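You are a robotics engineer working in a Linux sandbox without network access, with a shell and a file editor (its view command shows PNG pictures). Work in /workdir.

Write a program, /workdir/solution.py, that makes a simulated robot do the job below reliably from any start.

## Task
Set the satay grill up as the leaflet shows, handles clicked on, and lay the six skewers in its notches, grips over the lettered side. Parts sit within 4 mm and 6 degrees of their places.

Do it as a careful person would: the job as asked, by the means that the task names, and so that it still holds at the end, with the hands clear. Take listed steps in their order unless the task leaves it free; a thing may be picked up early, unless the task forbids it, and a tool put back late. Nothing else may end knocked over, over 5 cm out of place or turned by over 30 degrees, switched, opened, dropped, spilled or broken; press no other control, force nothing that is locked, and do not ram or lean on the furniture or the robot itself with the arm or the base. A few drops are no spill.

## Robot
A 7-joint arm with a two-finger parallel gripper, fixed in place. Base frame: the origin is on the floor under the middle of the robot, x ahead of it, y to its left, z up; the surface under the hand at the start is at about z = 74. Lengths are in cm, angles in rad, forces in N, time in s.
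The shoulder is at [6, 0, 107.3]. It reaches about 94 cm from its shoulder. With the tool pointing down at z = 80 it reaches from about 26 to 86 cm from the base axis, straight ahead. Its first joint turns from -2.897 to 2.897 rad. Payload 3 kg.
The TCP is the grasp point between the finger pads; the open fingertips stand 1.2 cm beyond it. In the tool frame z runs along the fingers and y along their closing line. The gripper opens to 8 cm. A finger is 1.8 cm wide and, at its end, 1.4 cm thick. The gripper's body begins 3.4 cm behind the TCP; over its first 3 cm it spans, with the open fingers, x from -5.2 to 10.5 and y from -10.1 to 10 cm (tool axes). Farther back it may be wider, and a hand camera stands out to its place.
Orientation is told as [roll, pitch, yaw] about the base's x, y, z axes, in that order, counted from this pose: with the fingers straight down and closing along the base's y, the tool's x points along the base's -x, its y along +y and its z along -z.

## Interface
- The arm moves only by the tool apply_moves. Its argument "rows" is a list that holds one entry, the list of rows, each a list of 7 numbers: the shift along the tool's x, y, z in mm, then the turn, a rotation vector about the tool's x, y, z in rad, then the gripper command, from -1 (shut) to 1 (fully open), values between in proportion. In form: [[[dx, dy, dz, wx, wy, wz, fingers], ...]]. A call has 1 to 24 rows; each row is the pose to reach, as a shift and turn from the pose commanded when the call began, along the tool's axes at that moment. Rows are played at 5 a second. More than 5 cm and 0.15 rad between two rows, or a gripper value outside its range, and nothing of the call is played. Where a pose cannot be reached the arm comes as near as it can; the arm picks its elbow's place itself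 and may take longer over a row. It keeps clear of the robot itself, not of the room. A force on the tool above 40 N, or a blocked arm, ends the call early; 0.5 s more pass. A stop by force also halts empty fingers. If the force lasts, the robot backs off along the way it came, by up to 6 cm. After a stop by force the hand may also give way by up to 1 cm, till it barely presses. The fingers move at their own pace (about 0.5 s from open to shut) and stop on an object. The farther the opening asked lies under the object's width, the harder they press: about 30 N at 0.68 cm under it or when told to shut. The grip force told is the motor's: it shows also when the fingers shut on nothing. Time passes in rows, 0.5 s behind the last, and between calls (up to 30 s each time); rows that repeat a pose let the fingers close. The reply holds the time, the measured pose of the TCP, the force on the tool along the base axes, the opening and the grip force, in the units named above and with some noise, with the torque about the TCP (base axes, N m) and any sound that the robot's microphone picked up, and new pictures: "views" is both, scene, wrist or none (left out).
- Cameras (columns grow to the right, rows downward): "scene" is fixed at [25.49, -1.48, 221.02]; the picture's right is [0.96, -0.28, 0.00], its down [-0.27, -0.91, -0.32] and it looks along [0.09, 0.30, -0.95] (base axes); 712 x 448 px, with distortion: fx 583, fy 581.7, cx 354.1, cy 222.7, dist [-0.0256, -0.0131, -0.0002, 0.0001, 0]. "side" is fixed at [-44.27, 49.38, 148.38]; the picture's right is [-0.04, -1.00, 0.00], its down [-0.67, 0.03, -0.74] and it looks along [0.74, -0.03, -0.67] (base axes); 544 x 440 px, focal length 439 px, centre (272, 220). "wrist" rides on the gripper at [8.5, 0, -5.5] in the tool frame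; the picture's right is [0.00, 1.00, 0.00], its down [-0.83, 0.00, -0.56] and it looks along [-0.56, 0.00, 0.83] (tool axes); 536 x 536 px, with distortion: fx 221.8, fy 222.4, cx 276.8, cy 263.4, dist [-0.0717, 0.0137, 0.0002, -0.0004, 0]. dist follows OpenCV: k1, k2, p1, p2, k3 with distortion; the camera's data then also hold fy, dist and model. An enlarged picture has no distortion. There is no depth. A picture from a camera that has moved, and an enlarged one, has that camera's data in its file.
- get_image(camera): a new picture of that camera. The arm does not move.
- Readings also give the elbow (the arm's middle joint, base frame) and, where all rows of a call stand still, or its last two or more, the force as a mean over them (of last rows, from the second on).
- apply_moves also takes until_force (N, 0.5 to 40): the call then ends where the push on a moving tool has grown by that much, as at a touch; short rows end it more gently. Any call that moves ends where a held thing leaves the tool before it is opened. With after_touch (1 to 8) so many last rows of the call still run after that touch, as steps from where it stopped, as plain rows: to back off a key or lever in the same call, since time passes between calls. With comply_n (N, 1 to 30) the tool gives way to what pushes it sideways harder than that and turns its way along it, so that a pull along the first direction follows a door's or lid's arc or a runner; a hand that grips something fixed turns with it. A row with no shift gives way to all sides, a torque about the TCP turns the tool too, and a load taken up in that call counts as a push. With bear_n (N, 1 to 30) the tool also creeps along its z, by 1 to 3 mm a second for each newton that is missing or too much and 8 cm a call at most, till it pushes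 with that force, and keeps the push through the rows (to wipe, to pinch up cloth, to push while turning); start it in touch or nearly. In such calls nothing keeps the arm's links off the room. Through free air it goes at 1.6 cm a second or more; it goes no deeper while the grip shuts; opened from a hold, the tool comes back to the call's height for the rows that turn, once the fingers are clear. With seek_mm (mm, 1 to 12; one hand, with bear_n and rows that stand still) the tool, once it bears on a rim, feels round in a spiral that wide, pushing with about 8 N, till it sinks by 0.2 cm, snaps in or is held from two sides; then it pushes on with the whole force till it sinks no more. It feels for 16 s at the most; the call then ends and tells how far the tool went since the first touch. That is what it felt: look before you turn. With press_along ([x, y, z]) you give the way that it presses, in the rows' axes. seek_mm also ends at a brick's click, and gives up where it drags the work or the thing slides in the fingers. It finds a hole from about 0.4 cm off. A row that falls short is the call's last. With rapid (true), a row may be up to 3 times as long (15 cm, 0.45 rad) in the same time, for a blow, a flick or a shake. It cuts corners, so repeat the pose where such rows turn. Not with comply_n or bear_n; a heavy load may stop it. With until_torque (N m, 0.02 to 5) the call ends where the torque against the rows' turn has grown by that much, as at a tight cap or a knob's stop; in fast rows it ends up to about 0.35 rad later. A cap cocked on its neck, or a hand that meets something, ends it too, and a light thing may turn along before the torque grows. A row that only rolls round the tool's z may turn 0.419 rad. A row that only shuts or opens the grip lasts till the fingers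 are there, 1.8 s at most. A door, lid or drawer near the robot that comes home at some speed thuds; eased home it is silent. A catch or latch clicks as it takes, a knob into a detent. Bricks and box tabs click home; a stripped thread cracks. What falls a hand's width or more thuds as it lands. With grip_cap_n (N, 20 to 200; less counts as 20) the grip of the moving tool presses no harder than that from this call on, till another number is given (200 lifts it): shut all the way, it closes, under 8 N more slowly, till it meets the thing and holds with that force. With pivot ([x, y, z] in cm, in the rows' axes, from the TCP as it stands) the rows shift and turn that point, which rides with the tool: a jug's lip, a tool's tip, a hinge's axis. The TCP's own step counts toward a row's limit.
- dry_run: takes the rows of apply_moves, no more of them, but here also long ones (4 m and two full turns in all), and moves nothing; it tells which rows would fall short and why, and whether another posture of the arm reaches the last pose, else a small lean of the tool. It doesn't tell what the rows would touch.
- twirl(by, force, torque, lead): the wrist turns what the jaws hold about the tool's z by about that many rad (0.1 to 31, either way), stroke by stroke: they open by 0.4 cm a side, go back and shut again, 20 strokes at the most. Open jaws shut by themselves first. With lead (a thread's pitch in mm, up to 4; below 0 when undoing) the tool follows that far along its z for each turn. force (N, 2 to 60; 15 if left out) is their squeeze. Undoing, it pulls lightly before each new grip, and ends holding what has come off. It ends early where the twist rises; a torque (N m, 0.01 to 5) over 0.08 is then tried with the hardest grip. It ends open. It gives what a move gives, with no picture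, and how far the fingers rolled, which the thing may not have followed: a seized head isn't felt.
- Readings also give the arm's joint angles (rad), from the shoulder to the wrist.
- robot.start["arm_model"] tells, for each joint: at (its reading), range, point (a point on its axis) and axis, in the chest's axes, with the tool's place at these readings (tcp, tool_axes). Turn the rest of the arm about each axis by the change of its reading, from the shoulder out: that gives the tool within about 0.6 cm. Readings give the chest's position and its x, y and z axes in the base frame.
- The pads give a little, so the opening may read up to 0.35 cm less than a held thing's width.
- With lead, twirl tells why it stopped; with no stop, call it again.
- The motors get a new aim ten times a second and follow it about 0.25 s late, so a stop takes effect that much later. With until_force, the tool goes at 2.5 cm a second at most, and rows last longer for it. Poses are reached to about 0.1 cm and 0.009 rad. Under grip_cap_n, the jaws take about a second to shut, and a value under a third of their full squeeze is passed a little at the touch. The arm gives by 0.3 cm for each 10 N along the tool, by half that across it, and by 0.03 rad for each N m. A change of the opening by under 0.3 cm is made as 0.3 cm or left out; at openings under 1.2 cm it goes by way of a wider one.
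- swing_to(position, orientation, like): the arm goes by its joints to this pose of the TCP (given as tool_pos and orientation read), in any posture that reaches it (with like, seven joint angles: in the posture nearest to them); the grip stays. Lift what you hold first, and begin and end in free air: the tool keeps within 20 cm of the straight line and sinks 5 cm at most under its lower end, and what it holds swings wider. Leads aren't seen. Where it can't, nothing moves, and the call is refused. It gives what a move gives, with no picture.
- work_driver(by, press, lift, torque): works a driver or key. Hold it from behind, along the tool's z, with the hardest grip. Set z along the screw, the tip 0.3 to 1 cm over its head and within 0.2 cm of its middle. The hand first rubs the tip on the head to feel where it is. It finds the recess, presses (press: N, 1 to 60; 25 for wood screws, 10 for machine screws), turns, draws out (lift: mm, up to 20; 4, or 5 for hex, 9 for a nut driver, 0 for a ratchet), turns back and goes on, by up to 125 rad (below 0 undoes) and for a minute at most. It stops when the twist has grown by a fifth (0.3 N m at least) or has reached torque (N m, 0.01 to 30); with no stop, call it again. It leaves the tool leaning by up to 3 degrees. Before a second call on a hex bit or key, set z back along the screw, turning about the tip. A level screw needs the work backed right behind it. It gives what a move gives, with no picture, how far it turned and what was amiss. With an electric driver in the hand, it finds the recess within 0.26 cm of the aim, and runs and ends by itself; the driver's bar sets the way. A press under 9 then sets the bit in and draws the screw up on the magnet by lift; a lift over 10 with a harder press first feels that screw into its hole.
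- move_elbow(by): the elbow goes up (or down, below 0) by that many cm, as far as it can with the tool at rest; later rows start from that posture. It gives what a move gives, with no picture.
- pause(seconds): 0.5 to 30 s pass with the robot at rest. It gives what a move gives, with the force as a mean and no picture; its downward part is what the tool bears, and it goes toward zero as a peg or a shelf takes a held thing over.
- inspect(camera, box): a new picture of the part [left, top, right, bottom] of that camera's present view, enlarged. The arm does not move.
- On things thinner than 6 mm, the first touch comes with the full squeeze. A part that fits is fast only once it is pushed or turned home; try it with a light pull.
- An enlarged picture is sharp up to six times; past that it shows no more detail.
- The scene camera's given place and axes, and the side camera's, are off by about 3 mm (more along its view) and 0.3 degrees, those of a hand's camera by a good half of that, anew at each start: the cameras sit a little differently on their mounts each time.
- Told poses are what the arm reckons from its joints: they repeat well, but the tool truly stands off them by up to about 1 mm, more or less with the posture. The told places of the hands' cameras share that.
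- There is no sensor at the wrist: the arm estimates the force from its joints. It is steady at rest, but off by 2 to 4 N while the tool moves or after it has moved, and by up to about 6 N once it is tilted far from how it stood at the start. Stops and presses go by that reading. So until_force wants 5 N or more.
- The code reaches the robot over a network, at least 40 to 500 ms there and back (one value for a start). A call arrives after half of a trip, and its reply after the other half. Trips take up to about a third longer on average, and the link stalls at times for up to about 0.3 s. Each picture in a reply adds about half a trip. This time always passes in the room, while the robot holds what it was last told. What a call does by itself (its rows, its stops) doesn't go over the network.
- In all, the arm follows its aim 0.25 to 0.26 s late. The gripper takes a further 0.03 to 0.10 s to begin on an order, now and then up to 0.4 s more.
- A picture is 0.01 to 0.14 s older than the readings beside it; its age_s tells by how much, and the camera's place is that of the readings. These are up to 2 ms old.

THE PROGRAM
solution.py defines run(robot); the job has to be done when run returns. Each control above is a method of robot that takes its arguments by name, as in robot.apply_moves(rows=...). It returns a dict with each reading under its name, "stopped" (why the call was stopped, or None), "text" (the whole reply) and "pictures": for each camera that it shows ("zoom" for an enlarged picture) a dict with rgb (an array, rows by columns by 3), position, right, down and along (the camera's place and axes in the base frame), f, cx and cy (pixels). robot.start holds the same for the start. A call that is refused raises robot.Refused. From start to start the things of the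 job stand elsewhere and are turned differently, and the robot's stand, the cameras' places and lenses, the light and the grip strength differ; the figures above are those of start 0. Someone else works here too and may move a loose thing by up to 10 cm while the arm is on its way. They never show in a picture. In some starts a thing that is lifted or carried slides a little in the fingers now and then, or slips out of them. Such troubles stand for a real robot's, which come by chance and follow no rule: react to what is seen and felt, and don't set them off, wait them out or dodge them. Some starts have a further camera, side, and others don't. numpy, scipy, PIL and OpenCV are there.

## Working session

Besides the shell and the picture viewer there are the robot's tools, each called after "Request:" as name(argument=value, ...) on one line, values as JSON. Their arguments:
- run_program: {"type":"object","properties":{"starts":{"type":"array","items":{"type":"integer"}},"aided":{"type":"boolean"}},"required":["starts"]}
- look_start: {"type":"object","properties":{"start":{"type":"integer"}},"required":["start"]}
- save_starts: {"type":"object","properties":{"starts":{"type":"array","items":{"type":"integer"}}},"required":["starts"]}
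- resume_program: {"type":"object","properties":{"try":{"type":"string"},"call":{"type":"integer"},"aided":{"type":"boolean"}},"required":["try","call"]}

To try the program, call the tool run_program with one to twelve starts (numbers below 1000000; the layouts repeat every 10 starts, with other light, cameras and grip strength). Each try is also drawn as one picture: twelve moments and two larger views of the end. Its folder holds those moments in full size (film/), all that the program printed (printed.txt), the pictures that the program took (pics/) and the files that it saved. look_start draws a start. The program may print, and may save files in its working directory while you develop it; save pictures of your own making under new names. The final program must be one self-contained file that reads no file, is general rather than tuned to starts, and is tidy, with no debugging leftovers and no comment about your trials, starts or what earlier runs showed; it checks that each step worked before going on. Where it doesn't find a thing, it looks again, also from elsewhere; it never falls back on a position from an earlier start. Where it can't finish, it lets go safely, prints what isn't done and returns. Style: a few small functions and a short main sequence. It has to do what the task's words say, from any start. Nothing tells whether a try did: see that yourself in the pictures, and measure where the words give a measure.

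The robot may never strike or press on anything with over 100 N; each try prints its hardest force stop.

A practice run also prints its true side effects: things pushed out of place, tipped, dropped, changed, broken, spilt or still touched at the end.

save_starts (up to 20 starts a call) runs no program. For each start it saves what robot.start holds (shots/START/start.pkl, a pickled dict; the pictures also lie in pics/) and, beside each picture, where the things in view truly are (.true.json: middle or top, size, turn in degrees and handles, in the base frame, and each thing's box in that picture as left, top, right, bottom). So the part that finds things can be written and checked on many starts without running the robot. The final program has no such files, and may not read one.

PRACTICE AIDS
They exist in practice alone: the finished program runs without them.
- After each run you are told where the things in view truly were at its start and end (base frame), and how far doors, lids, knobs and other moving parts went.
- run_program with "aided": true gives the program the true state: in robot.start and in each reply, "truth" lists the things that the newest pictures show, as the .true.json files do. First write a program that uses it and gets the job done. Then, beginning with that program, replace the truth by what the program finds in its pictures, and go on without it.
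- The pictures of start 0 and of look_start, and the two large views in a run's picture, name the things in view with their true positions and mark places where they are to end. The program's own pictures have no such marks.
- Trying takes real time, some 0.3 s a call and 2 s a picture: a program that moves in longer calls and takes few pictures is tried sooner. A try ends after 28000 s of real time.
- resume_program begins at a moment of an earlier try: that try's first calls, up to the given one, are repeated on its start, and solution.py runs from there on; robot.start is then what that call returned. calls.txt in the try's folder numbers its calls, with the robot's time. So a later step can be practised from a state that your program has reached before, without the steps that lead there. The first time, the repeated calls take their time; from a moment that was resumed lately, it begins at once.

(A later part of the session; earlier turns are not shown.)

```bash
cd /workdir; cat src/c_seeing.py src/d_arm.py
```

```text
# ---------------------------------------------------------------- pictures

def ramp(value, low, high):
    return np.clip((value - low) / (high - low), 0, 1)


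def likeness(material, colour):
    """How well colours (log brightness, log red/green, log green/blue) suit a material, 0 to 1."""
    _, red, yellow = np.moveaxis(colour, -1, 0)
    if material == 'teal':
        return ramp(-red, 0.06, 0.2) * ramp(yellow, 0.5, 0.3)
    if material == 'brown':
        return ramp(red - 0.5 * yellow, 0.06, 0.14)
    if material == 'bamboo':
        return ramp(yellow - 0.7 * red, 0.08, 0.2) * ramp(red, -0.1, 0)
    if material == 'wood':
        return ramp(red, 0.05, 0.12) * ramp(yellow, 0.11, 0.2)
    if material == 'green':
        return ramp(-red, 0.08, 0.2) * ramp(yellow, 0.25, 0.45)
    if material == 'orange':
        return ramp(red, 0.1, 0.2) * ramp(yellow, 0.15, 0.3) * ramp(yellow - 2.5 * red, 0.1, -0.1)
    if material == 'food':
        return ramp(np.hypot(red, yellow), 0.18, 0.32)
    return ramp(np.hypot(red, yellow), 0.2, 0.1)


@dataclass
class Camera:
    """What has been learnt about a camera: the error of its told pose, and its colour cast."""
    mount: np.ndarray = field(default_factory=lambda: np.eye(4))
    greys: list = field(default_factory=list)

    @property
    def cast(self):
        return np.r_[0, np.median(self.greys[:7], axis=0)]


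class View:
    """A picture with its geometry; `hidden` lists (shape, pose) of what rides in front of the lens."""

    def __init__(self, picture, camera, hidden=()):
        self.picture, self.camera, self.hidden = picture, camera, list(hidden)
        axes = np.column_stack([picture['right'], picture['down'], picture['along']])
        self.told = step_pose(np.r_[picture['position'], Rotation.from_matrix(axes).as_rotvec()])
        rgb = picture['rgb'].astype(np.float32) + 4
        red, green, blue = cv2.split(np.log(cv2.GaussianBlur(rgb, (0, 0), 0.8)))
        self.image = cv2.merge([np.log(cv2.GaussianBlur(rgb.mean(axis=2), (0, 0), 0.6)), red - green, green - blue])
        camera.greys.append(np.percentile(self.image[::4, ::4, 1:], 20, axis=(0, 1)))

    @property
    def frame(self):
        return self.told @ self.camera.mount

    @property
    def eye(self):
        return self.frame[:3, 3]

    def project(self, points):
        """Pixel positions; far outside the picture for points that the lens does not take in."""
        local = apply(inv(self.frame), points)
        depth = np.maximum(local[..., 2], 1e-3)
        x, y = np.clip(local[..., 0] / depth, -2, 2), np.clip(local[..., 1] / depth, -2, 2)
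        k1, k2, p1, p2, k3 = self.picture.get('dist', np.zeros(5))
        r2 = x * x + y * y
        gain = 1 + r2 * (k1 + r2 * (k2 + r2 * k3))
        u = self.picture['f'] * (x * gain + 2 * p1 * x * y + p2 * (r2 + 2 * x * x)) + self.picture['cx']
        v = self.picture.get('fy', self.picture['f']) * (y * gain + p1 * (r2 + 2 * y * y) + 2 * p2 * x * y) + self.picture['cy']
        return np.where(((r2 < 3.5) & (depth > 1))[..., None], np.stack([u, v], -1) - 0.5, -1000.0)

    def sees(self, points, margin=3):
        pixel = self.project(points)
        return ((pixel > margin) & (pixel < np.array(self.image.shape[1::-1]) - 1 - margin)).all(axis=-1)

    def clear_to(self, point, others):
        """Whether nothing that is known stands between the lens and a point."""
        return all(shape.entries(T, self.eye, [point]).min() > 1 for shape, T in [*self.hidden, *others])

    def colours(self, points):
        """The colours at a two-dimensional array of points."""
        pixel = self.project(points).astype(np.float32)
        return cv2.remap(self.image, pixel, None, cv2.INTER_LINEAR, borderMode=cv2.BORDER_REPLICATE) - self.camera.cast


# ---------------------------------------------------------------- spotting things

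CELL = 0.4


class Chart:
    """A view redrawn as seen from straight above, over a square about a centre."""

    def __init__(self, view, centre, half):
        self.view, self.layers = view, {}
        steps = np.arange(-half, half, CELL)
        self.grid = np.stack([*np.meshgrid(centre[0] + steps, centre[1] + steps), np.full((len(steps),) * 2, centre[2])], -1)

    def layer(self, material, z):
        """How much each cell at that height looks like the material."""
        if (material, z) not in self.layers:
            points = self.grid + [0, 0, z]
            colour = self.view.colours(points).astype(np.float32)
            window = np.ones((int((13 if material == 'black' else 6.2) / CELL) | 1,) * 2)
            darkness = cv2.morphologyEx(colour[..., 0], cv2.MORPH_BLACKHAT, window)
            if material == 'ink':
                suits = ramp(darkness, 0.1, 0.35)
            elif material == 'white':
                backdrop = colour[..., 0] + darkness
                suits = ramp(backdrop - cv2.blur(backdrop, window.shape), 0, 0.05)
            elif material == 'black':
                suits = ramp(darkness, 0.4, 0.85) * ramp(np.hypot(colour[..., 1], colour[..., 2]), 0.3, 0.18)
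            elif material == 'brown':
                suits = ramp(darkness, 0.15, 0.35) * likeness('brown', colour)
            else:
                suits = likeness(material, colour)
            self.layers[material, z] = (suits * self.view.sees(points)).astype(np.float32)
        return self.layers[material, z]

    def spot(self, kind, least=0.3):
        """The places that look like this kind of thing, as (score, pose), best first."""
        best, best_yaw = np.zeros((2, *self.grid.shape[:2]))
        turns = int(kind.period * min(np.ptp(kind.shape.corners[:, :2], axis=0).max(), 22) / 1.4)
        for yaw in np.arange(turns) * kind.period / turns:
            scores = [cv2.filter2D(self.layer(patch.material, patch.z), -1, stencil(patch, yaw))
                      for patch in kind.patches]
            score = np.prod(np.maximum(scores, 0.03), axis=0) ** (1 / len(scores))
            best_yaw[score > best], best = yaw, np.maximum(best, score)
        peaks = np.nonzero((best > least) & (best == ndimage.maximum_filter(best, int(4 / CELL))))
        spots = [(score, pose(*point + [0, 0, kind.rest], yaw))
                 for score, point, yaw in zip(best[peaks], self.grid[peaks], best_yaw[peaks])]
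        return sorted(spots, key=lambda spot: -spot[0])


@lru_cache(2048)
def stencil(patch, yaw):
    """The filter that takes the mean inside a turned patch less the mean outside it."""
    size = max(np.hypot(max(np.abs(span(x))), max(np.abs(span(y)))) for x, y in patch.inside + patch.outside)
    steps = CELL * np.arange(-int(size / CELL) - 1, int(size / CELL) + 2)
    turned = (steps[None] + 1j * steps[:, None]) * np.exp(-1j * yaw)

    def within(value, extent):
        low, high = span(extent)
        return ramp(np.minimum(value - low, high - value), -CELL / 2, CELL / 2)

    def mean(rectangles):
        cover = sum(within(turned.real, x) * within(turned.imag, y) for x, y in rectangles)
        return cover / max(np.sum(cover), 1)

    return (mean(patch.inside) - 1.8 * mean(patch.outside)).astype(np.float32)


# ---------------------------------------------------------------- fitting shapes to edges

NOISE, FAINT = 4, 0.07


def edge_candidates(view, shape, T, reach, others):
    """For each outline point: how a step of the part or camera moves it, and the edges found across it."""
    point, along, out, material = shape.outline(T, view.eye, [*view.hidden, *others])
    seen = view.sees(point, 6)
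    point, along, out, material = point[seen], along[seen], out[seen], material[seen]
    if len(point) == 0:
        return np.zeros((0, 12)), np.zeros((0, 41)), np.zeros((0, 41)), np.zeros(0)
    pixel = 0.02 / norm(view.project(point + 0.02 * out) - view.project(point), axis=1)
    stride = np.maximum(0.7 * pixel, reach / 20)[:, None]
    offset = stride * np.arange(-23, 24)
    line = point[:, None] + offset[..., None] * out[:, None]
    taps = np.array([view.colours(line + k * along[:, None]) for k in (-0.24, -0.12, 0, 0.12, 0.24)])
    colour = taps.mean(axis=0)
    change, noise = (norm((c[:, 2:] - c[:, :-2]) * [1, 1.2, 1], axis=2) for c in (colour, (taps[:2] - taps[3:]).sum(axis=0) / 4))
    before, middle, after = change[:, 1:-3], change[:, 2:-2], change[:, 3:-1]
    peak = (middle >= before) & (middle > after)
    offset = offset[:, 3:-3] + peak * stride * 0.5 * (after - before) / np.maximum(2 * middle - before - after, 1e-6)
    faint = np.clip(NOISE * np.median(noise, axis=1, keepdims=True), FAINT, 0.25)
    strength = peak * middle ** 2 / (middle ** 2 + faint ** 2)
    for name in set(material):
        own = colour[material == name]
        strength[material == name] *= np.maximum(*(edge_likeness(name, own[:, k:k - 6], own[:, 6:]) for k in (0, 1)))
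    levers = []
    for frame, sign in ((T, 1), (view.frame, -1)):
        normal = sign * out @ frame[:3, :3]
        levers += [normal, np.cross(apply(inv(frame), point), normal)]
    return np.hstack(levers), offset, strength, pixel


def edge_likeness(material, inside, outside):
    """How well the colours on the two sides of an edge suit the material, 0 to 1."""
    brighter = ramp(outside[..., 0] - inside[..., 0], 0.05, 0.35)
    if material in ('steel', 'paper', 'white'):
        return 1
    if material == 'black':
        return brighter * (0.4 + 0.6 * likeness('plain', inside))
    if material == 'charcoal':
        return (0.7 + 0.3 * brighter) * (0.3 + 0.7 * likeness('plain', inside))
    if material == 'crease':
        return 0.3 + 0.7 * likeness('plain', inside) * likeness('plain', outside)
    return likeness(material, inside) * (1 - 0.7 * likeness(material, outside))


def vote(lever, offset, strength, slack, reach):
    """The step within reach that brings the most outline points onto edges, found by sampling round the best so far."""
    dice = np.random.default_rng(0).normal(size=(6, 500, 6))
    stride, rows = (offset[:, -1] - offset[:, 0]) / 40, np.arange(len(lever))
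    spread = np.minimum(slack, 0.5 * reach / np.sqrt((lever ** 2).mean(axis=0) + 1e-9))
    merit = ndimage.gaussian_filter1d(ndimage.maximum_filter1d(strength, 3), 1.2, mode='constant')
    best = np.zeros((1, 6))
    for throw, width in zip(dice, (1, 0.7, 0.5, 0.3, 0.2, 0.1)):
        steps = np.vstack([best, np.resize(best, throw.shape) + throw * spread * width])
        columns = np.clip(np.round(steps @ lever.T / stride).astype(int) + 20, 0, 40)
        score = merit[rows, columns].mean(axis=1) - 0.008 * ((steps / slack) ** 2).sum(axis=1)
        best = steps[np.argsort(-score)[:25]]
    return best[0]


@dataclass
class Fit:
    pose: np.ndarray
    support: float
    points: int

    def good(self, support=0.5, points=20):
        return self.support >= support and self.points >= points


def fit(shape, guess, views, slack, reach=0.6, others=(), mount_slack=(1e-6,) * 6):
    """Move a shape from the guess onto the pictures' edges.

    The slack says how far each of the six freedoms (in the shape's axes) is likely to be off.
    With mount_slack the camera's mount is corrected along with it.
    """
    T, camera = guess, views[0].camera
    mount = camera.mount
    stiffness = 1 / np.r_[slack, mount_slack] ** 2
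    for reach in (reach, reach / 2, min(reach / 4, 0.2)):
        found = [edge_candidates(view, shape, T, reach, others) for view in views]
        lever, offset, strength, pixel = (np.concatenate(column) for column in zip(*found))
        if len(pixel) < 8:
            return Fit(guess, 0.0, len(pixel))
        drift = np.r_[step_between(guess, T), step_between(mount, camera.mount)]
        step, rows = np.zeros(12), np.arange(len(pixel))
        if T is guess:
            step[:6] = vote(lever[:, :6], offset, strength, slack, reach)
        for share in (0.25, 0.2, 0.15, 0.15):
            window = np.hypot(share * reach, 1.2 * pixel)
            score = strength * np.exp(-0.5 * ((offset - (lever @ step)[:, None]) / window[:, None]) ** 2)
            best = score.argmax(axis=1)
            weight = score[rows, best] / (pixel ** 2 + 0.06 ** 2) * min(1, 40 * len(views) / len(pixel))
            step = np.linalg.solve((lever.T * weight) @ lever + np.diag(stiffness),
                                   lever.T @ (weight * offset[rows, best]) - stiffness * drift)
        T = T @ step_pose(step[:6])
        camera.mount = camera.mount @ step_pose(step[6:])
    near = np.abs(offset - (lever @ step)[:, None]) < (1.2 * pixel + 0.04)[:, None]
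    return Fit(T, float(ramp((strength * near).max(axis=1), 0.15, 0.45).mean()), len(pixel))


def fit_sparingly(shape, guess, views, trials, others):
    """Fit with each (slack, reach) in turn; a freer fit counts only where it is clearly better."""
    best = None
    for slack, reach in trials:
        found = fit(shape, guess, views, slack, reach, others)
        note('   trial', found)  #DEV
        if not best or found.good(max(best.support + 0.18, 0.5), 0.7 * best.points):
            best = found
        if best.good(0.82):
            break
    return best


# ---------------------------------------------------------------- the arm

DOWN = np.diag([-1.0, 1.0, -1.0, 1.0])
FINGERTIP = 1.2
TWIST_MIDDLE, TWIST_RANGE = 0.78, 2.65
WRIST_BALL = 7.5 * unit(np.array(list(itertools.product(np.linspace(-1, 1, 7), np.linspace(-1, 1, 7), [-0.6]))))


def tool_at(x, y, z, yaw=0.0, pitch=0.0, roll=0.0):
    """A tool pose; at zero angles it points down, with the camera on its -x side."""
    return pose(x, y, z, yaw, pitch, roll) @ DOWN


def tips_at(x, y, z, yaw=0.0, pitch=0.0):
    """The tool pose that has the lowest edge of the fingertips at a point."""
    T = tool_at(0, 0, 0, yaw, pitch)
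    return shifted(T, *([x, y, z] - apply(T, [0.9 * np.sign(-pitch), 0, FINGERTIP])))


class Arm:
    def __init__(self, robot):
        self.robot, self.reply = robot, robot.start
        self.shoulder = np.array(robot.start['chest position']) + robot.start['arm_model']['point'][1]
        self.cameras = {name: Camera() for name in robot.start['pictures']}
        self.asked_opening = self.opening

    @property
    def tool(self):
        return tool_at(*self.reply['tool_pos'], *self.reply['orientation'][::-1])

    @property
    def opening(self):
        return self.reply['opening']

    def wrist(self, T):
        inwards = unit(apply(inv(T), self.shoulder)[:2])
        return apply(T, [*(8.8 * inwards), -20.7])

    def reaches(self, T):
        """Whether the wrist stays well inside its range of distance and twist."""
        x, y, _ = apply(inv(T), self.shoulder)
        stretch = self.wrist(T) - self.shoulder
        return norm(stretch[:2]) > 21.5 and norm(stretch) < 71 and abs(wrap(np.arctan2(y, x) - TWIST_MIDDLE)) < TWIST_RANGE

    def polar(self, T):
        """A pose as bearing and radius from the shoulder, height, twist and lean."""
        x, y, _ = T[:3, 3] - self.shoulder
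        bearing = np.arctan2(y, x)
        turn = Rotation.from_matrix((pose(yaw=-bearing) @ T @ DOWN)[:3, :3])
        twist = TWIST_MIDDLE + wrap(2 * np.arctan2(*turn.as_quat()[2:]) - TWIST_MIDDLE)
        lean = (turn * Rotation.from_euler('z', -twist)).as_rotvec()
        return np.array([bearing, np.hypot(x, y), T[2, 3], twist, *lean[:2]])

    def from_polar(self, bearing, radius, z, twist=0.0, *lean):
        lean = lean or (0.0, 0.0)
        return pose(*self.shoulder[:2], z, bearing) @ step_pose([radius, 0, 0, *lean, 0]) @ tool_at(0, 0, 0, twist)

    def arc(self, A, B):
        """Poses from A to B, going round the shoulder."""
        start, change = self.polar(A), self.polar(B) - self.polar(A)
        turn = np.hypot(change[0] + change[3], norm(change[4:]))
        count = int(max(np.hypot(change[0] * (start[1] + max(change[1], 0)), norm(change[1:3])) / 3, turn / 0.11)) + 1
        return [self.from_polar(*(start + change * i / count)) for i in range(count + 1)]

    @staticmethod
    def line(A, B, pace):
        """Poses from A to B, at most `pace` cm apart."""
        step = step_between(A, B)
        count = int(np.ceil(max(norm(step[:3]) / pace, norm(step[3:]) / min(0.12, 0.08 * pace), 1)))
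        return [A @ step_pose(step * (i + 1) / count) for i in range(count)]

    def command(self, control, **arguments):
        try:
            self.reply = control(**arguments)
        except self.robot.Refused as refusal:
            raise Trouble(f'a move was refused ({refusal})') from None

    def follow(self, path, **options):
        """Play a list of poses; returns whether it ran to its end."""
        fingers = float(np.clip(self.asked_opening / 4 - 1, -1, 1))
        for first in range(0, len(path), 24):
            tool = self.tool
            rows = [[*(step_between(tool, T) * [10, 10, 10, 1, 1, 1]).tolist(), fingers] for T in path[first:first + 24]]
            self.command(self.robot.apply_moves, rows=[rows], **options)
            note_reply(self.reply, path[first:first + 24][-1])  #DEV
            if self.reply['stopped'] or norm(step_between(self.tool, path[first:first + 24][-1])[:3]) > 1.5:
                return False
        return True

    def move(self, T, pace=2.5, **options):
        return self.follow(self.line(self.tool, T, pace), **options)

    def settle(self, T):
        """Go to a pose close by, and trim away what the arm falls short of it."""
        for _ in range(3):
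            error = step_between(self.tool, T)
            if norm(error[:3]) < 0.06 and norm(error[3:]) < 0.006:
                break
            self.move(T, 1.0)

    def rise(self, height, pace=2.0, **options):
        return self.move(shifted(self.tool, z=height), pace, **options)

    def set_opening(self, opening, **options):
        self.asked_opening = opening
        self.follow([self.tool] * 2, **options)

    def grips(self, width):
        """Whether the fingers press on something of that width."""
        return self.reply['finger_force'] > 2.5 and -min(0.45, width / 2) < self.opening - width < 0.3

    def heard(self, sound):
        return sound in str(self.reply.get('heard'))

    def look(self, name='wrist'):
        reply = self.robot.get_image(camera=name)
        note_picture(self, name); dev_truth(reply)  #DEV
        return View(reply['pictures'][name], self.cameras[name], [(hand_shape(round(self.opening, 1)), self.tool)])
```

```bash
cd /workdir; cat src/e_bench.py src/f_plans.py
```

```text
# ---------------------------------------------------------------- what stands where

# How far a pose may be off, along and about the thing's own axes.
FIRM = [0.1, 0.1, 0.03, 0.005, 0.005, 0.01]
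SLID = [0.5, 0.1, 0.6, 0.02, 0.1, 0.015]
FLAT = [1, 1, 0.03, 0.005, 0.005, 0.1]
PROPPED = [1, 1, 0.15, 0.005, 0.02, 0.1]
ASKEW = [1, 1, 1, 0.2, 0.15, 0.1]


@dataclass(eq=False)
class Thing:
    """A thing at a place, which is counted from its holder if it stands in one; `home` is where it was first seen."""
    kind: Kind
    place: np.ndarray = None
    holder: 'Thing' = None
    seat: Seat = None
    home: np.ndarray = None

    @property
    def pose(self):
        return self.holder.pose @ self.place if self.holder else self.place

    def put(self, T, holder=None, seat=None):
        self.place, self.holder, self.seat = inv(holder.pose) @ T if holder else T, holder, seat

    @property
    def grip_point(self):
        """The middle of the top of the piece that it is held by."""
        return apply(self.pose, [self.kind.hold.along[0], 0, self.kind.hold.top])


class Ground:
    """The height of the table and of the things on it, cell by cell."""
    CELL, CELLS = 0.2, 800

    def __init__(self, centre, things):
        self.origin = centre[:2] - self.CELL * self.CELLS / 2
        self.tops = {0: np.full((self.CELLS,) * 2, centre[2], np.float32)}
        for thing in things:
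            for solid, planes in zip(thing.kind.shape.solids, thing.kind.shape.planes):
                self.stamp(apply(thing.pose, solid.corners), planes @ inv(thing.pose))

    def cells(self, points):
        return np.clip(np.round((points[..., :2] - self.origin) / self.CELL).astype(int), 0, self.CELLS - 1)

    def stamp(self, corners, planes):
        low, high = self.cells(corners.min(axis=0) - 0.5), self.cells(corners.max(axis=0) + 0.5)
        x, y = (self.origin[i] + self.CELL * np.arange(low[i], high[i]) for i in (0, 1))
        top, bottom = np.inf, -np.inf
        for nx, ny, nz, offset in planes:
            z = (0.08 * np.hypot(nx, ny) - offset - nx * x[:, None] - ny * y) / (nz or 1e-9)
            top, bottom = (np.minimum(top, z), bottom) if nz >= 0 else (top, np.maximum(bottom, z))
        patch = self.tops[0][low[0]:high[0], low[1]:high[1]]
        patch[:] = np.where((top >= bottom) & (top > patch), top, patch)

    def height(self, points, berth=0):
        """The greatest height within `berth` of each point."""
        if berth not in self.tops:
            disc = cv2.getStructuringElement(cv2.MORPH_ELLIPSE, (2 * round(berth / self.CELL) + 1,) * 2)
            self.tops[berth] = cv2.dilate(self.tops[0], disc)
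        return self.tops[berth][tuple(np.moveaxis(self.cells(points), -1, 0))]

    def overlap(self, points, berth):
        """How far the points would have to rise to be clear."""
        return (self.height(points, berth) - points[:, 2]).max()


class Bench:
    """The arm, and what it knows about the things before it."""

    def __init__(self, robot):
        self.arm = Arm(robot)
        self.box, self.things, self.table = Thing(FIREBOX), [], []
        self.missing = [Thing(kind) for kind in (LEAFLET, BOARD, STAND, GRATE, HANDLE, LOG, SHRIMP, VEGETABLE)
                        for _ in range(kind.count)]
        self.held = self.grip = self.taken_from = None
        self.centre = np.array([*self.arm.tool[:2, 3], TABLE])

    def loose(self, kind):
        return [thing for thing in self.things if thing.kind is kind and not thing.seat]

    def empty(self, seats):
        return [seat for seat in seats if all(thing.seat is not seat for thing in self.things)]

    def forget(self, thing):
        """Mark a thing as one that has to be looked for."""
        thing.put(thing.pose)
        self.things.remove(thing)
        self.missing.append(thing)

    def enter(self, thing, T):
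        """Mark a missing thing as found; the stand brings its rails, and takes back one that has dropped into it."""
        thing.put(T)
        self.missing.remove(thing)
        self.things.append(thing)
        if thing.home is None:
            thing.home = T
            self.things += [Thing(RAIL, slot, thing, home=T @ slot) for slot in STAND_SLOTS if thing.kind is STAND]
        for stand in self.loose(STAND) if thing.kind is RAIL else ():
            if any(norm(apply(inv(stand.pose @ slot), T[:3, 3])[1:]) < 0.4 for slot in STAND_SLOTS):
                thing.put(T, stand)

    def over_box(self, thing):
        return (np.abs(apply(inv(self.box.pose), thing.pose[:3, 3])[:2]) < [PEG_X + 1, WIDTH]).all()

    def overhang(self, point):
        """How far a point lies outside the stretch of table that things have been seen to stand on."""
        return (ConvexHull(self.table).equations @ [*point, 1]).max()

    def ground(self, *without):
        return Ground(self.centre, [thing for thing in self.things if thing not in (self.held, *without)])

    def neighbours(self, thing):
        """Shapes and poses of what may hide a thing's edges."""
        rails = [(RAIL.shape, thing.pose @ slot) for slot in STAND_SLOTS if thing.kind is STAND and thing not in self.things]
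        return rails + [(other.kind.shape, other.pose) for other in self.things if other is not thing
                        and other.kind not in (LEAFLET, BOARD) and distance(other.pose, thing.pose) < 35]

    def is_free(self, T, opening, ground, berth=0.2):
        """Whether the arm reaches a pose, with the fingers, the hand and the wrist clear."""
        if not self.arm.reaches(T):
            return False
        skin = hand_shape(round(opening, 1)).skin
        fingers, body = apply(T, skin[skin[:, 2] > -3.3]), apply(T, skin[(skin[:, 2] <= -3.3) & (skin[:, 2] > -11)])
        return ground.overlap(fingers, berth) < 0.2 and ground.overlap(np.vstack([body, self.arm.wrist(T) + WRIST_BALL]), 0.8) < -0.3

    def travel(self, T, opening=8):
        """Go to a pose: straight up, round the shoulder no higher than is needed, and straight down.

        Empty fingers take the given opening once they are up.
        """
        arm, ground = self.arm, self.ground()
        opening = arm.asked_opening if self.held else opening
        load = hand_shape(round(max(arm.opening, opening), 1)).skin
        if self.held:
            load = np.vstack([load, apply(inv(self.grip), self.held.kind.shape.skin)])
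        path = arm.arc(arm.tool, T)
        clouds = [np.vstack([apply(P, load), arm.wrist(P) + WRIST_BALL]) for P in path]
        z = [P[2, 3] + max(0, 1.5 + ground.overlap(cloud, 2.0), self.centre[2] + 5 - cloud[:, 2].min()) for P, cloud in zip(path, clouds)]
        z = ndimage.maximum_filter1d(z, 3)
        z = np.minimum(np.maximum.accumulate(z), np.maximum.accumulate(z[::-1])[::-1])
        path = [shifted(P, z=height - P[2, 3]) for P, height in zip(path, z)]
        legs = [[P for A, B in zip(path, path[1:]) for P in arm.line(A, B, 3.5)]]
        legs = [arm.line(arm.tool, path[0], 2.0)] + legs + [arm.line(path[-1], T, 2.0)]
        for leg in legs:
            if norm(step_between(arm.tool, leg[-1])) > 0.3 and not arm.follow(leg):
                raise Trouble(f'the arm was stopped on its way ({arm.reply["stopped"]})')
            arm.asked_opening = opening

    def straighten(self):
        """Bring the elbow back on top if it has wandered off sideways."""
        arm = self.arm
        if abs(arm.reply['joint angles'][2]) > 1.2:
            bearing = arm.polar(self.box.pose)[0]
            self.travel(arm.from_polar(bearing, 45, self.centre[2] + 34))
            note('STRAIGHTEN', arm.reply['joint angles']); DEV['calls'] += 1  #DEV
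            arm.command(arm.robot.swing_to, position=arm.reply['tool_pos'], orientation=arm.reply['orientation'],
                        like=[bearing, 0, 0, 2.3, 0, 1.1, 0])

    def look_from(self, T):
        self.travel(T)
        return self.arm.look()

    # ------------------------------------------------------------ finding the firebox

    def find_box(self):
        """Spot the firebox, from other places if need be, and measure it; returns the views taken."""
        arm = self.arm
        bearing, _, z = arm.polar(arm.tool)[:3]
        for turn in (0, -0.7, 0.7, -1.3, 1.3, 0.1):
            if turn:
                self.travel(arm.from_polar(np.clip(bearing + turn, -1.8, 1.8), 45, max(z, TABLE + 34)))
            spots = [spot for name in ('scene', 'wrist') for spot in Chart(arm.look(name), self.centre, 70).spot(FIREBOX, 0.75)]
            if spots:
                self.box.put(max(spots, key=lambda spot: spot[0])[1])
                self.things, self.centre = [self.box], self.box.pose[:3, 3].copy()
                if views := self.measure_box():
                    return views
        raise Trouble('the firebox was not found')

    def measure_box(self):
        """Fit the firebox and the hand camera's mount together; returns the views taken, or None if that fails."""
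        arm, box = self.arm, self.box
        bearing = arm.polar(box.pose)[0]
        views = [self.look_from(tool_at(*self.centre + [0, 0, height], bearing + twist) @ pose(9))
                 for twist, height in ((-1.5, 26), (0, 20), (1.5, 26), (3.1, 21))]
        spots = Chart(views[0], self.centre, 30).spot(FIREBOX)[:1]
        found = max((fit(FIREBOX.shape, T, views, [2, 2, 0.1, 1e-4, 1e-4, 0.1], 1.6) for T in [box.pose, *(T for _, T in spots)]),
                    key=lambda found: found.support)
        note('rough box', found, FIREBOX)  #DEV
        box.put(max((found.pose, found.pose @ pose(yaw=PI)), key=lambda T: lettering(T, views)))
        if not (found.good(0.25) and (rim := self.feel_rim())):
            return None
        found = fit(FIREBOX.shape, pose(*box.pose[:2, 3], rim - RIM, heading(box.pose)), views,
                    [1, 1, 0.01, 1e-4, 1e-4, 0.1], 0.8, mount_slack=[0.2] * 3 + [0.004] * 3)
        note('box', found, FIREBOX, six(arm.cameras['wrist'].mount))  #DEV
        box.put(found.pose)
        self.centre = box.pose[:3, 3].copy()
        return views

    def feel_rim(self):
        """The height of the rim, by a light touch; None if it is not felt."""
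        arm = self.arm
        rim = max((apply(self.box.pose, [0, side * (WIDTH - WALL / 2), RIM]) for side in SIDES), key=lambda point: norm(point[:2]))
        self.travel(tips_at(*rim + [0, 0, 1.0], heading(arm.tool @ DOWN)), 0)
        arm.rise(-2.0, 0.1, until_force=6)
        return arm.tool[2, 3] - FINGERTIP if arm.reply['stopped'] else None

    def view_box(self, twist=0.0):
        """Look down into the firebox and bring its place up to date, hunting for it if it has been moved."""
        arm, box = self.arm, self.box
        yaw = min((heading(box.pose) + side * PI / 2 for side in SIDES), key=lambda yaw: abs(wrap(yaw - arm.polar(box.pose)[0])))
        view = self.look_from(tool_at(*box.pose[:3, 3] + [0, 0, RIM + 13], yaw + twist))
        if self.held:
            self.held.put(arm.tool @ inv(self.grip))
        if not self.refit_box(view):
            found = best_fit(fit(FIREBOX.shape, T, [view], [2, 2, 0.01, 1e-4, 1e-4, 0.1], 2.0) for T in scatter(box.pose, 7, 0.3))
            note('HUNTED box', found, FIREBOX)  #DEV
            if not found.good(0.3):
                raise Trouble('the firebox is not where it was')
            box.put(found.pose)
        return view

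    def refit_box(self, view):
        """Trim the firebox's place; returns False if the view shows that it is not there."""
        found = fit(FIREBOX.shape, self.box.pose, [view], [0.2, 0.2, 0.03, 1e-4, 1e-4, 0.005], 0.5, self.neighbours(self.box))
        note('refit box', found, FIREBOX)  #DEV
        if found.good(0.4):
            self.box.put(found.pose)
        return found.support >= 0.5 or found.points < 60

    def refit_load(self):
        """See how the held part sits in the fingers, and where the firebox is."""
        thing = self.held
        if not self.arm.grips(thing.kind.hold.width):
            raise Trouble(f'the {thing.kind.name} has slipped')
        view = self.arm.look()
        thing.put(self.arm.tool @ inv(self.grip))
        found = fit_sparingly(thing.kind.shape, thing.pose, [view], [(FIRM, 0.3), (SLID, 1.2)], self.neighbours(thing))
        note('load', found, thing.kind, 'moved', inv(thing.pose) @ found.pose)  #DEV
        if found.good(0.4):
            thing.put(found.pose)
            self.grip = inv(found.pose) @ self.arm.tool
        return self.refit_box(view)

    # ------------------------------------------------------------ finding the loose things

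    def search(self, views=()):
        """Look for the missing things: round the place of one that was lost, then over the whole table."""
        arm = self.arm
        for lost in [thing for thing in self.missing if thing.place is not None][:1]:
            close = [self.look_from(T) for T in self.viewpoints(lost.pose)]
            self.take_stock(close)
            if lost in self.missing and close:
                self.rummage(lost, close)
        for turns, radius, height in (((-0.55, 0.55), 52, 36), ((-1.0, 0, 1.0), 46, 30)):
            if not any(thing.kind.hold for thing in self.missing):
                break
            views, bearings = list(views), arm.polar(self.box.pose)[0] + np.array(turns)
            for bearing in min(bearings, bearings[::-1], key=lambda order: abs(order[0] - arm.polar(arm.tool)[0])):
                views += [self.look_from(arm.from_polar(bearing, radius, self.centre[2] + height)), arm.look('scene')]
            self.take_stock(views)

    def viewpoints(self, T):
        """Three poses from which the hand's camera looks at a place from different sides."""
        bearing, radius = self.arm.polar(T)[:2]
        ground = self.ground()
        poses = [self.arm.from_polar(bearing, np.clip(radius, 32, 60), self.centre[2] + 22, twist) @ pose(4)
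                 for twist in np.linspace(-1.3, 2.5, 9)]
        poses = [T for T in poses if self.is_free(T, 8, ground)]
        return poses[::max((len(poses) - 1) // 2, 1)]

    def take_stock(self, views):
        """Place the missing things that these views show."""
        charts = [Chart(view, self.centre, min(65, 1.3 * (view.eye[2] - self.centre[2]) + distance(view.frame, self.box.pose)))
                  for view in views]
        close = [view for view in views if view.camera is self.arm.cameras['wrist']]
        for kind in dict.fromkeys(thing.kind for thing in self.missing):
            spots = sorted((spot for chart in charts for spot in self.sightings(kind, chart)), key=lambda spot: -spot[0])
            finds = [(score, self.refit(Thing(kind, self.at_rest(kind, T)), close, 1.6))
                     for score, T in apart(spots)[:kind.count + 5] if not self.taken(kind, T)]
            note('finds', kind, [(round(score, 2), round(found.support, 2), found.points) for score, found in finds])  #DEV
            for score, found in sorted(finds, key=lambda find: -find[0] - find[1].support):
                wanted = [thing for thing in self.missing if thing.kind is kind]
                if wanted and found.good(max(0.4, 1.15 - score)) and not self.taken(kind, found.pose):
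                    self.enter(wanted[0], found.pose)
                    note('seen', found, kind)  #DEV
        self.table += [corner[:2] for thing in self.things for corner in apply(thing.pose, thing.kind.shape.solids[0].corners)]

    def rummage(self, thing, views):
        """Hunt for a lost thing round its last place, on top of whatever lies there."""
        ground, shape = self.ground(), thing.kind.shape
        guesses = (shifted(T, z=ground.overlap(apply(T, shape.skin), 0)) for T in scatter(level(thing.pose), 5, 0.6))
        found = best_fit(fit(shape, T, views, ASKEW, 2.0, self.neighbours(thing)) for T in guesses)
        note('RUMMAGED', found, thing.kind)  #DEV
        if found.good(0.65, 100):
            self.enter(thing, found.pose)

    def taken(self, kind, T, but=None):
        """Whether a thing of that kind is known to lie there already."""
        return any(thing.kind is kind and thing is not but and distance(T, thing.pose) < 2.5
                   and abs(np.sin(PI * (heading(T) - heading(thing.pose)) / kind.period)) < 0.3 for thing in self.things)

    def sightings(self, kind, chart):
        """Spots that are neither behind the firebox or leaflet nor under the robot."""
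        screens = [(thing.kind.shape, thing.pose) for thing in self.things
                   if thing.kind in (FIREBOX, LEAFLET) and thing.kind is not kind]
        return [(score, T) for score, T in (chart.spot(kind) if kind.patches else ())
                if self.arm.polar(T)[1] > 20 and chart.view.clear_to(T[:3, 3] + [0, 0, 2.5], screens)]

    def at_rest(self, kind, T):
        """A thing at a spot; a skewer's food and its grip each lie on the table or on the board."""
        T = pose(*T[:2, 3], self.centre[2] + kind.rest, heading(T))
        for board in self.loose(BOARD) if kind.rest else ():
            ends = apply(inv(board.pose) @ T, [[-1.5, 0, 0], [kind.hold.along[0], 0, 0]])
            food, grip = BOARD_SIZE[2] * (np.abs(ends[:, :2]) < BOARD_SIZE[:2]).all(axis=1)
            T = shifted(T, z=food) @ pose(pitch=max(grip - food - 0.2, 0) / -kind.hold.along[0])
        return T

    def refit(self, thing, views, reach, guess=None):
        """Fit a thing near its place or a guess; with several views a part may also turn out to lie askew."""
        trials = [(PROPPED if thing.kind.rest else FLAT, reach)] + [(ASKEW, 2.0)] * bool(len(views) > 1 and thing.kind.hold)
        return fit_sparingly(thing.kind.shape, thing.pose if guess is None else guess, views, trials, self.neighbours(thing))

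    def likely_places(self, thing, view):
        """Where a thing may be now: at its place, else further along its slot or at a spot nearby that looks like it."""
        yield thing.pose
        if thing.holder:
            yield from (thing.pose @ pose(side * x) for x in (1.5, 3, 4.5, 6, 7.5) for side in SIDES)
        for _, T in self.sightings(thing.kind, Chart(view, [*thing.pose[:2, 3], self.centre[2]], 26))[:3]:
            if distance(T, thing.pose) < 14 and not self.taken(thing.kind, T, thing):
                turn = thing.kind.period * round(wrap(heading(thing.pose) - heading(T)) / thing.kind.period)
                yield self.at_rest(thing.kind, T @ pose(yaw=turn))

    def locate(self, thing, view):
        """Find a thing in a close view; if it is not at its place or near it, it is missed from now on."""
        if thing.holder:
            self.locate(thing.holder, view)
        found = best_fit((self.refit(thing, [view], 1.0, T) for T in self.likely_places(thing, view)), 40)
        note('locate', found, thing.kind)  #DEV
        if not found.good(0.5):
            self.forget(thing)
            raise Trouble(f'the {thing.kind.name} is not where it was')
        thing.put(found.pose, thing.holder)


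def scatter(T, spread, turn, count=250):
    """Poses strewn ever wider round one."""
    throws = np.random.default_rng(0).normal(size=(count, 3)) * [spread, spread, turn] * np.linspace(0, 1, count)[:, None] ** 0.5
    return [T @ pose(x, y, 0, yaw) for x, y, yaw in throws]


def best_fit(fits, enough=300):
    """The first convincing one of many fits, else the best; more than `enough` points add no weight."""
    tried = []
    for found in fits:
        if found.good(0.84, enough / 2):
            return found
        tried.append(found)
    return max(tried, key=lambda found: found.support ** 2 * min(found.points, enough))


def apart(spots):
    """The spots, less those that lie on an earlier one."""
    return [(score, T) for i, (score, T) in enumerate(spots) if all(distance(T, U) > 2 for _, U in spots[:i])]


def lettering(box, views):
    """How much print there is on the firebox's -y wall."""
    view = min(views, key=lambda view: apply(inv(box), view.eye)[1])
    x, z = np.meshgrid(np.arange(-10, 10, 0.1), np.arange(3.2, 8.8, 0.2))
    light = view.colours(apply(box, np.stack([x, np.full_like(x, -WIDTH), z], -1)))[..., 0]
    return np.std(light - ndimage.uniform_filter1d(light, 30, axis=1))


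# ---------------------------------------------------------------- planning

@dataclass
class Plan:
    """Where the tool meets a thing, in the thing's frame; then it is to be slid by `shift` or put at `goal`."""
    thing: Thing
    grip: np.ndarray
    opening: float
    goal: np.ndarray = None
    shift: np.ndarray = None

    @property
    def tool(self):
        return self.thing.pose @ self.grip


def grips(kind):
    """The tool's poses for pinching a part, in the part's frame, the best first."""
    hold = kind.hold
    return [tool_at(x, 0, hold.tips + FINGERTIP * np.cos(pitch) + 0.9 * abs(np.sin(pitch)), yaw, pitch)
            for pitch in hold.pitches for x in hold.along for yaw in hold.yaws]


def presses(kind):
    """The tool's poses for pressing on top of a part, in the part's frame, the best first."""
    spots = [*((x, kind.hold.top) for x in kind.hold.along), *kind.hold.ledges]
    return [tips_at(x, 0, z, yaw, pitch * DEG)
            for pitch in (0, 15, -15, 25, 35, 45) for x, z in spots for yaw in np.arange(24) * PI / 12]


def ways_in(bench, seat):
    """The pairs of grip and goal (in the firebox's frame) with which the hand can fill a seat."""
    kind = seat.kind
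    ground = bench.ground(*(thing for thing in bench.things if thing.kind is kind))
    goals = [seat.place @ pose(yaw=yaw) for yaw in np.arange(0, 2 * PI, kind.period)]
    return [(grip, goal) for grip in grips(kind) for goal in goals
            if bench.is_free(shifted(bench.box.pose @ goal @ grip, z=seat.drop), kind.hold.width + kind.hold.release, ground, 0)]


def plan_grasp(bench, thing, ways, ground, shift=(0, 0), rooms=(1.6, 0.8, 0.35)):
    """The best grasp of a thing, as it would lie after a shift; None if there is none."""
    for room in rooms:
        for grip, goal in ways:
            if bench.is_free(shifted(thing.pose @ grip, *shift), thing.kind.hold.width + room, ground, 0.2 * (room > 0.5)):
                return Plan(thing, grip, thing.kind.hold.width + room, goal)
    return None


def slides(bench, parts, ways, ground, obstacles):
    """Free shifts along the table after which the parts can be grasped with room to spare, the shortest first."""
    skin = np.vstack([apply(thing.pose, thing.kind.shape.skin) for thing in {*parts, parts[0].holder or parts[0]}])
    middle = skin.mean(axis=0)[:2]
    step, overhang = np.clip(obstacles.overlap(skin, 0.2) + 0.1, 0.4, 1.0), max(bench.overhang(middle) + 0.5, -2)
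    found = []
    for bearing in np.arange(36) * PI / 18:
        graspable = 0
        for length in range(1, 35):
            shift = length * np.array([np.cos(bearing), np.sin(bearing)])
            if obstacles.overlap(skin + [*shift, 0], 0.2) > step or bench.overhang(middle + shift) > overhang:
                break
            graspable = graspable + 1 if all(plan_grasp(bench, part, ways, ground, shift, [1.6]) for part in parts) else 0
            if graspable == 3:
                found.append(shift)
                break
    return sorted(found, key=norm)


def plan_slide(bench, thing, shifts, ground):
    """The first of the shifts that the hand can follow: the stand is held by an end block, the rest pressed on top."""
    opening = STAND.hold.width + 1.6 if thing.kind is STAND else 0.0
    holds = [grip for grip in (grips(STAND) if opening else presses(thing.kind)) if bench.is_free(thing.pose @ grip, opening, ground)]
    for shift, grip in itertools.product(shifts, holds):
        shares = np.linspace(1, 0, int(norm(shift)) + 2)
        if all(bench.is_free(shifted(thing.pose @ grip, *share * shift), opening, ground) for share in shares):
            return Plan(thing, grip, opening, shift=shift)
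    return None


def plan_fetch(bench, seat):
    """A grasp of a part for the seat; failing that, a slide that brings one within grasp."""
    ways = ways_in(bench, seat)
    parts = sorted(bench.loose(seat.kind), key=lambda part: bench.arm.polar(pose(*part.grip_point))[1])
    parts = [part for part in parts if bench.over_box(part)] or parts
    for part in parts:
        if plan := plan_grasp(bench, part, ways, bench.ground(part)):
            return plan
    pushable = [thing for thing in bench.things if thing.kind.hold and thing.kind is not STAND and not thing.holder]
    for pushed in ([], pushable):
        for part in parts:
            mover = part.holder or part
            cargo = [other for other in parts if (other.holder or other) is mover]
            ground = bench.ground(mover, *cargo)
            if plan := plan_slide(bench, mover, slides(bench, cargo, ways, ground, bench.ground(mover, *cargo, *pushed)), ground):
                return plan
    raise Trouble(f'no {seat.kind.name} can be reached' if parts else f'no {seat.kind.name} was found')
```

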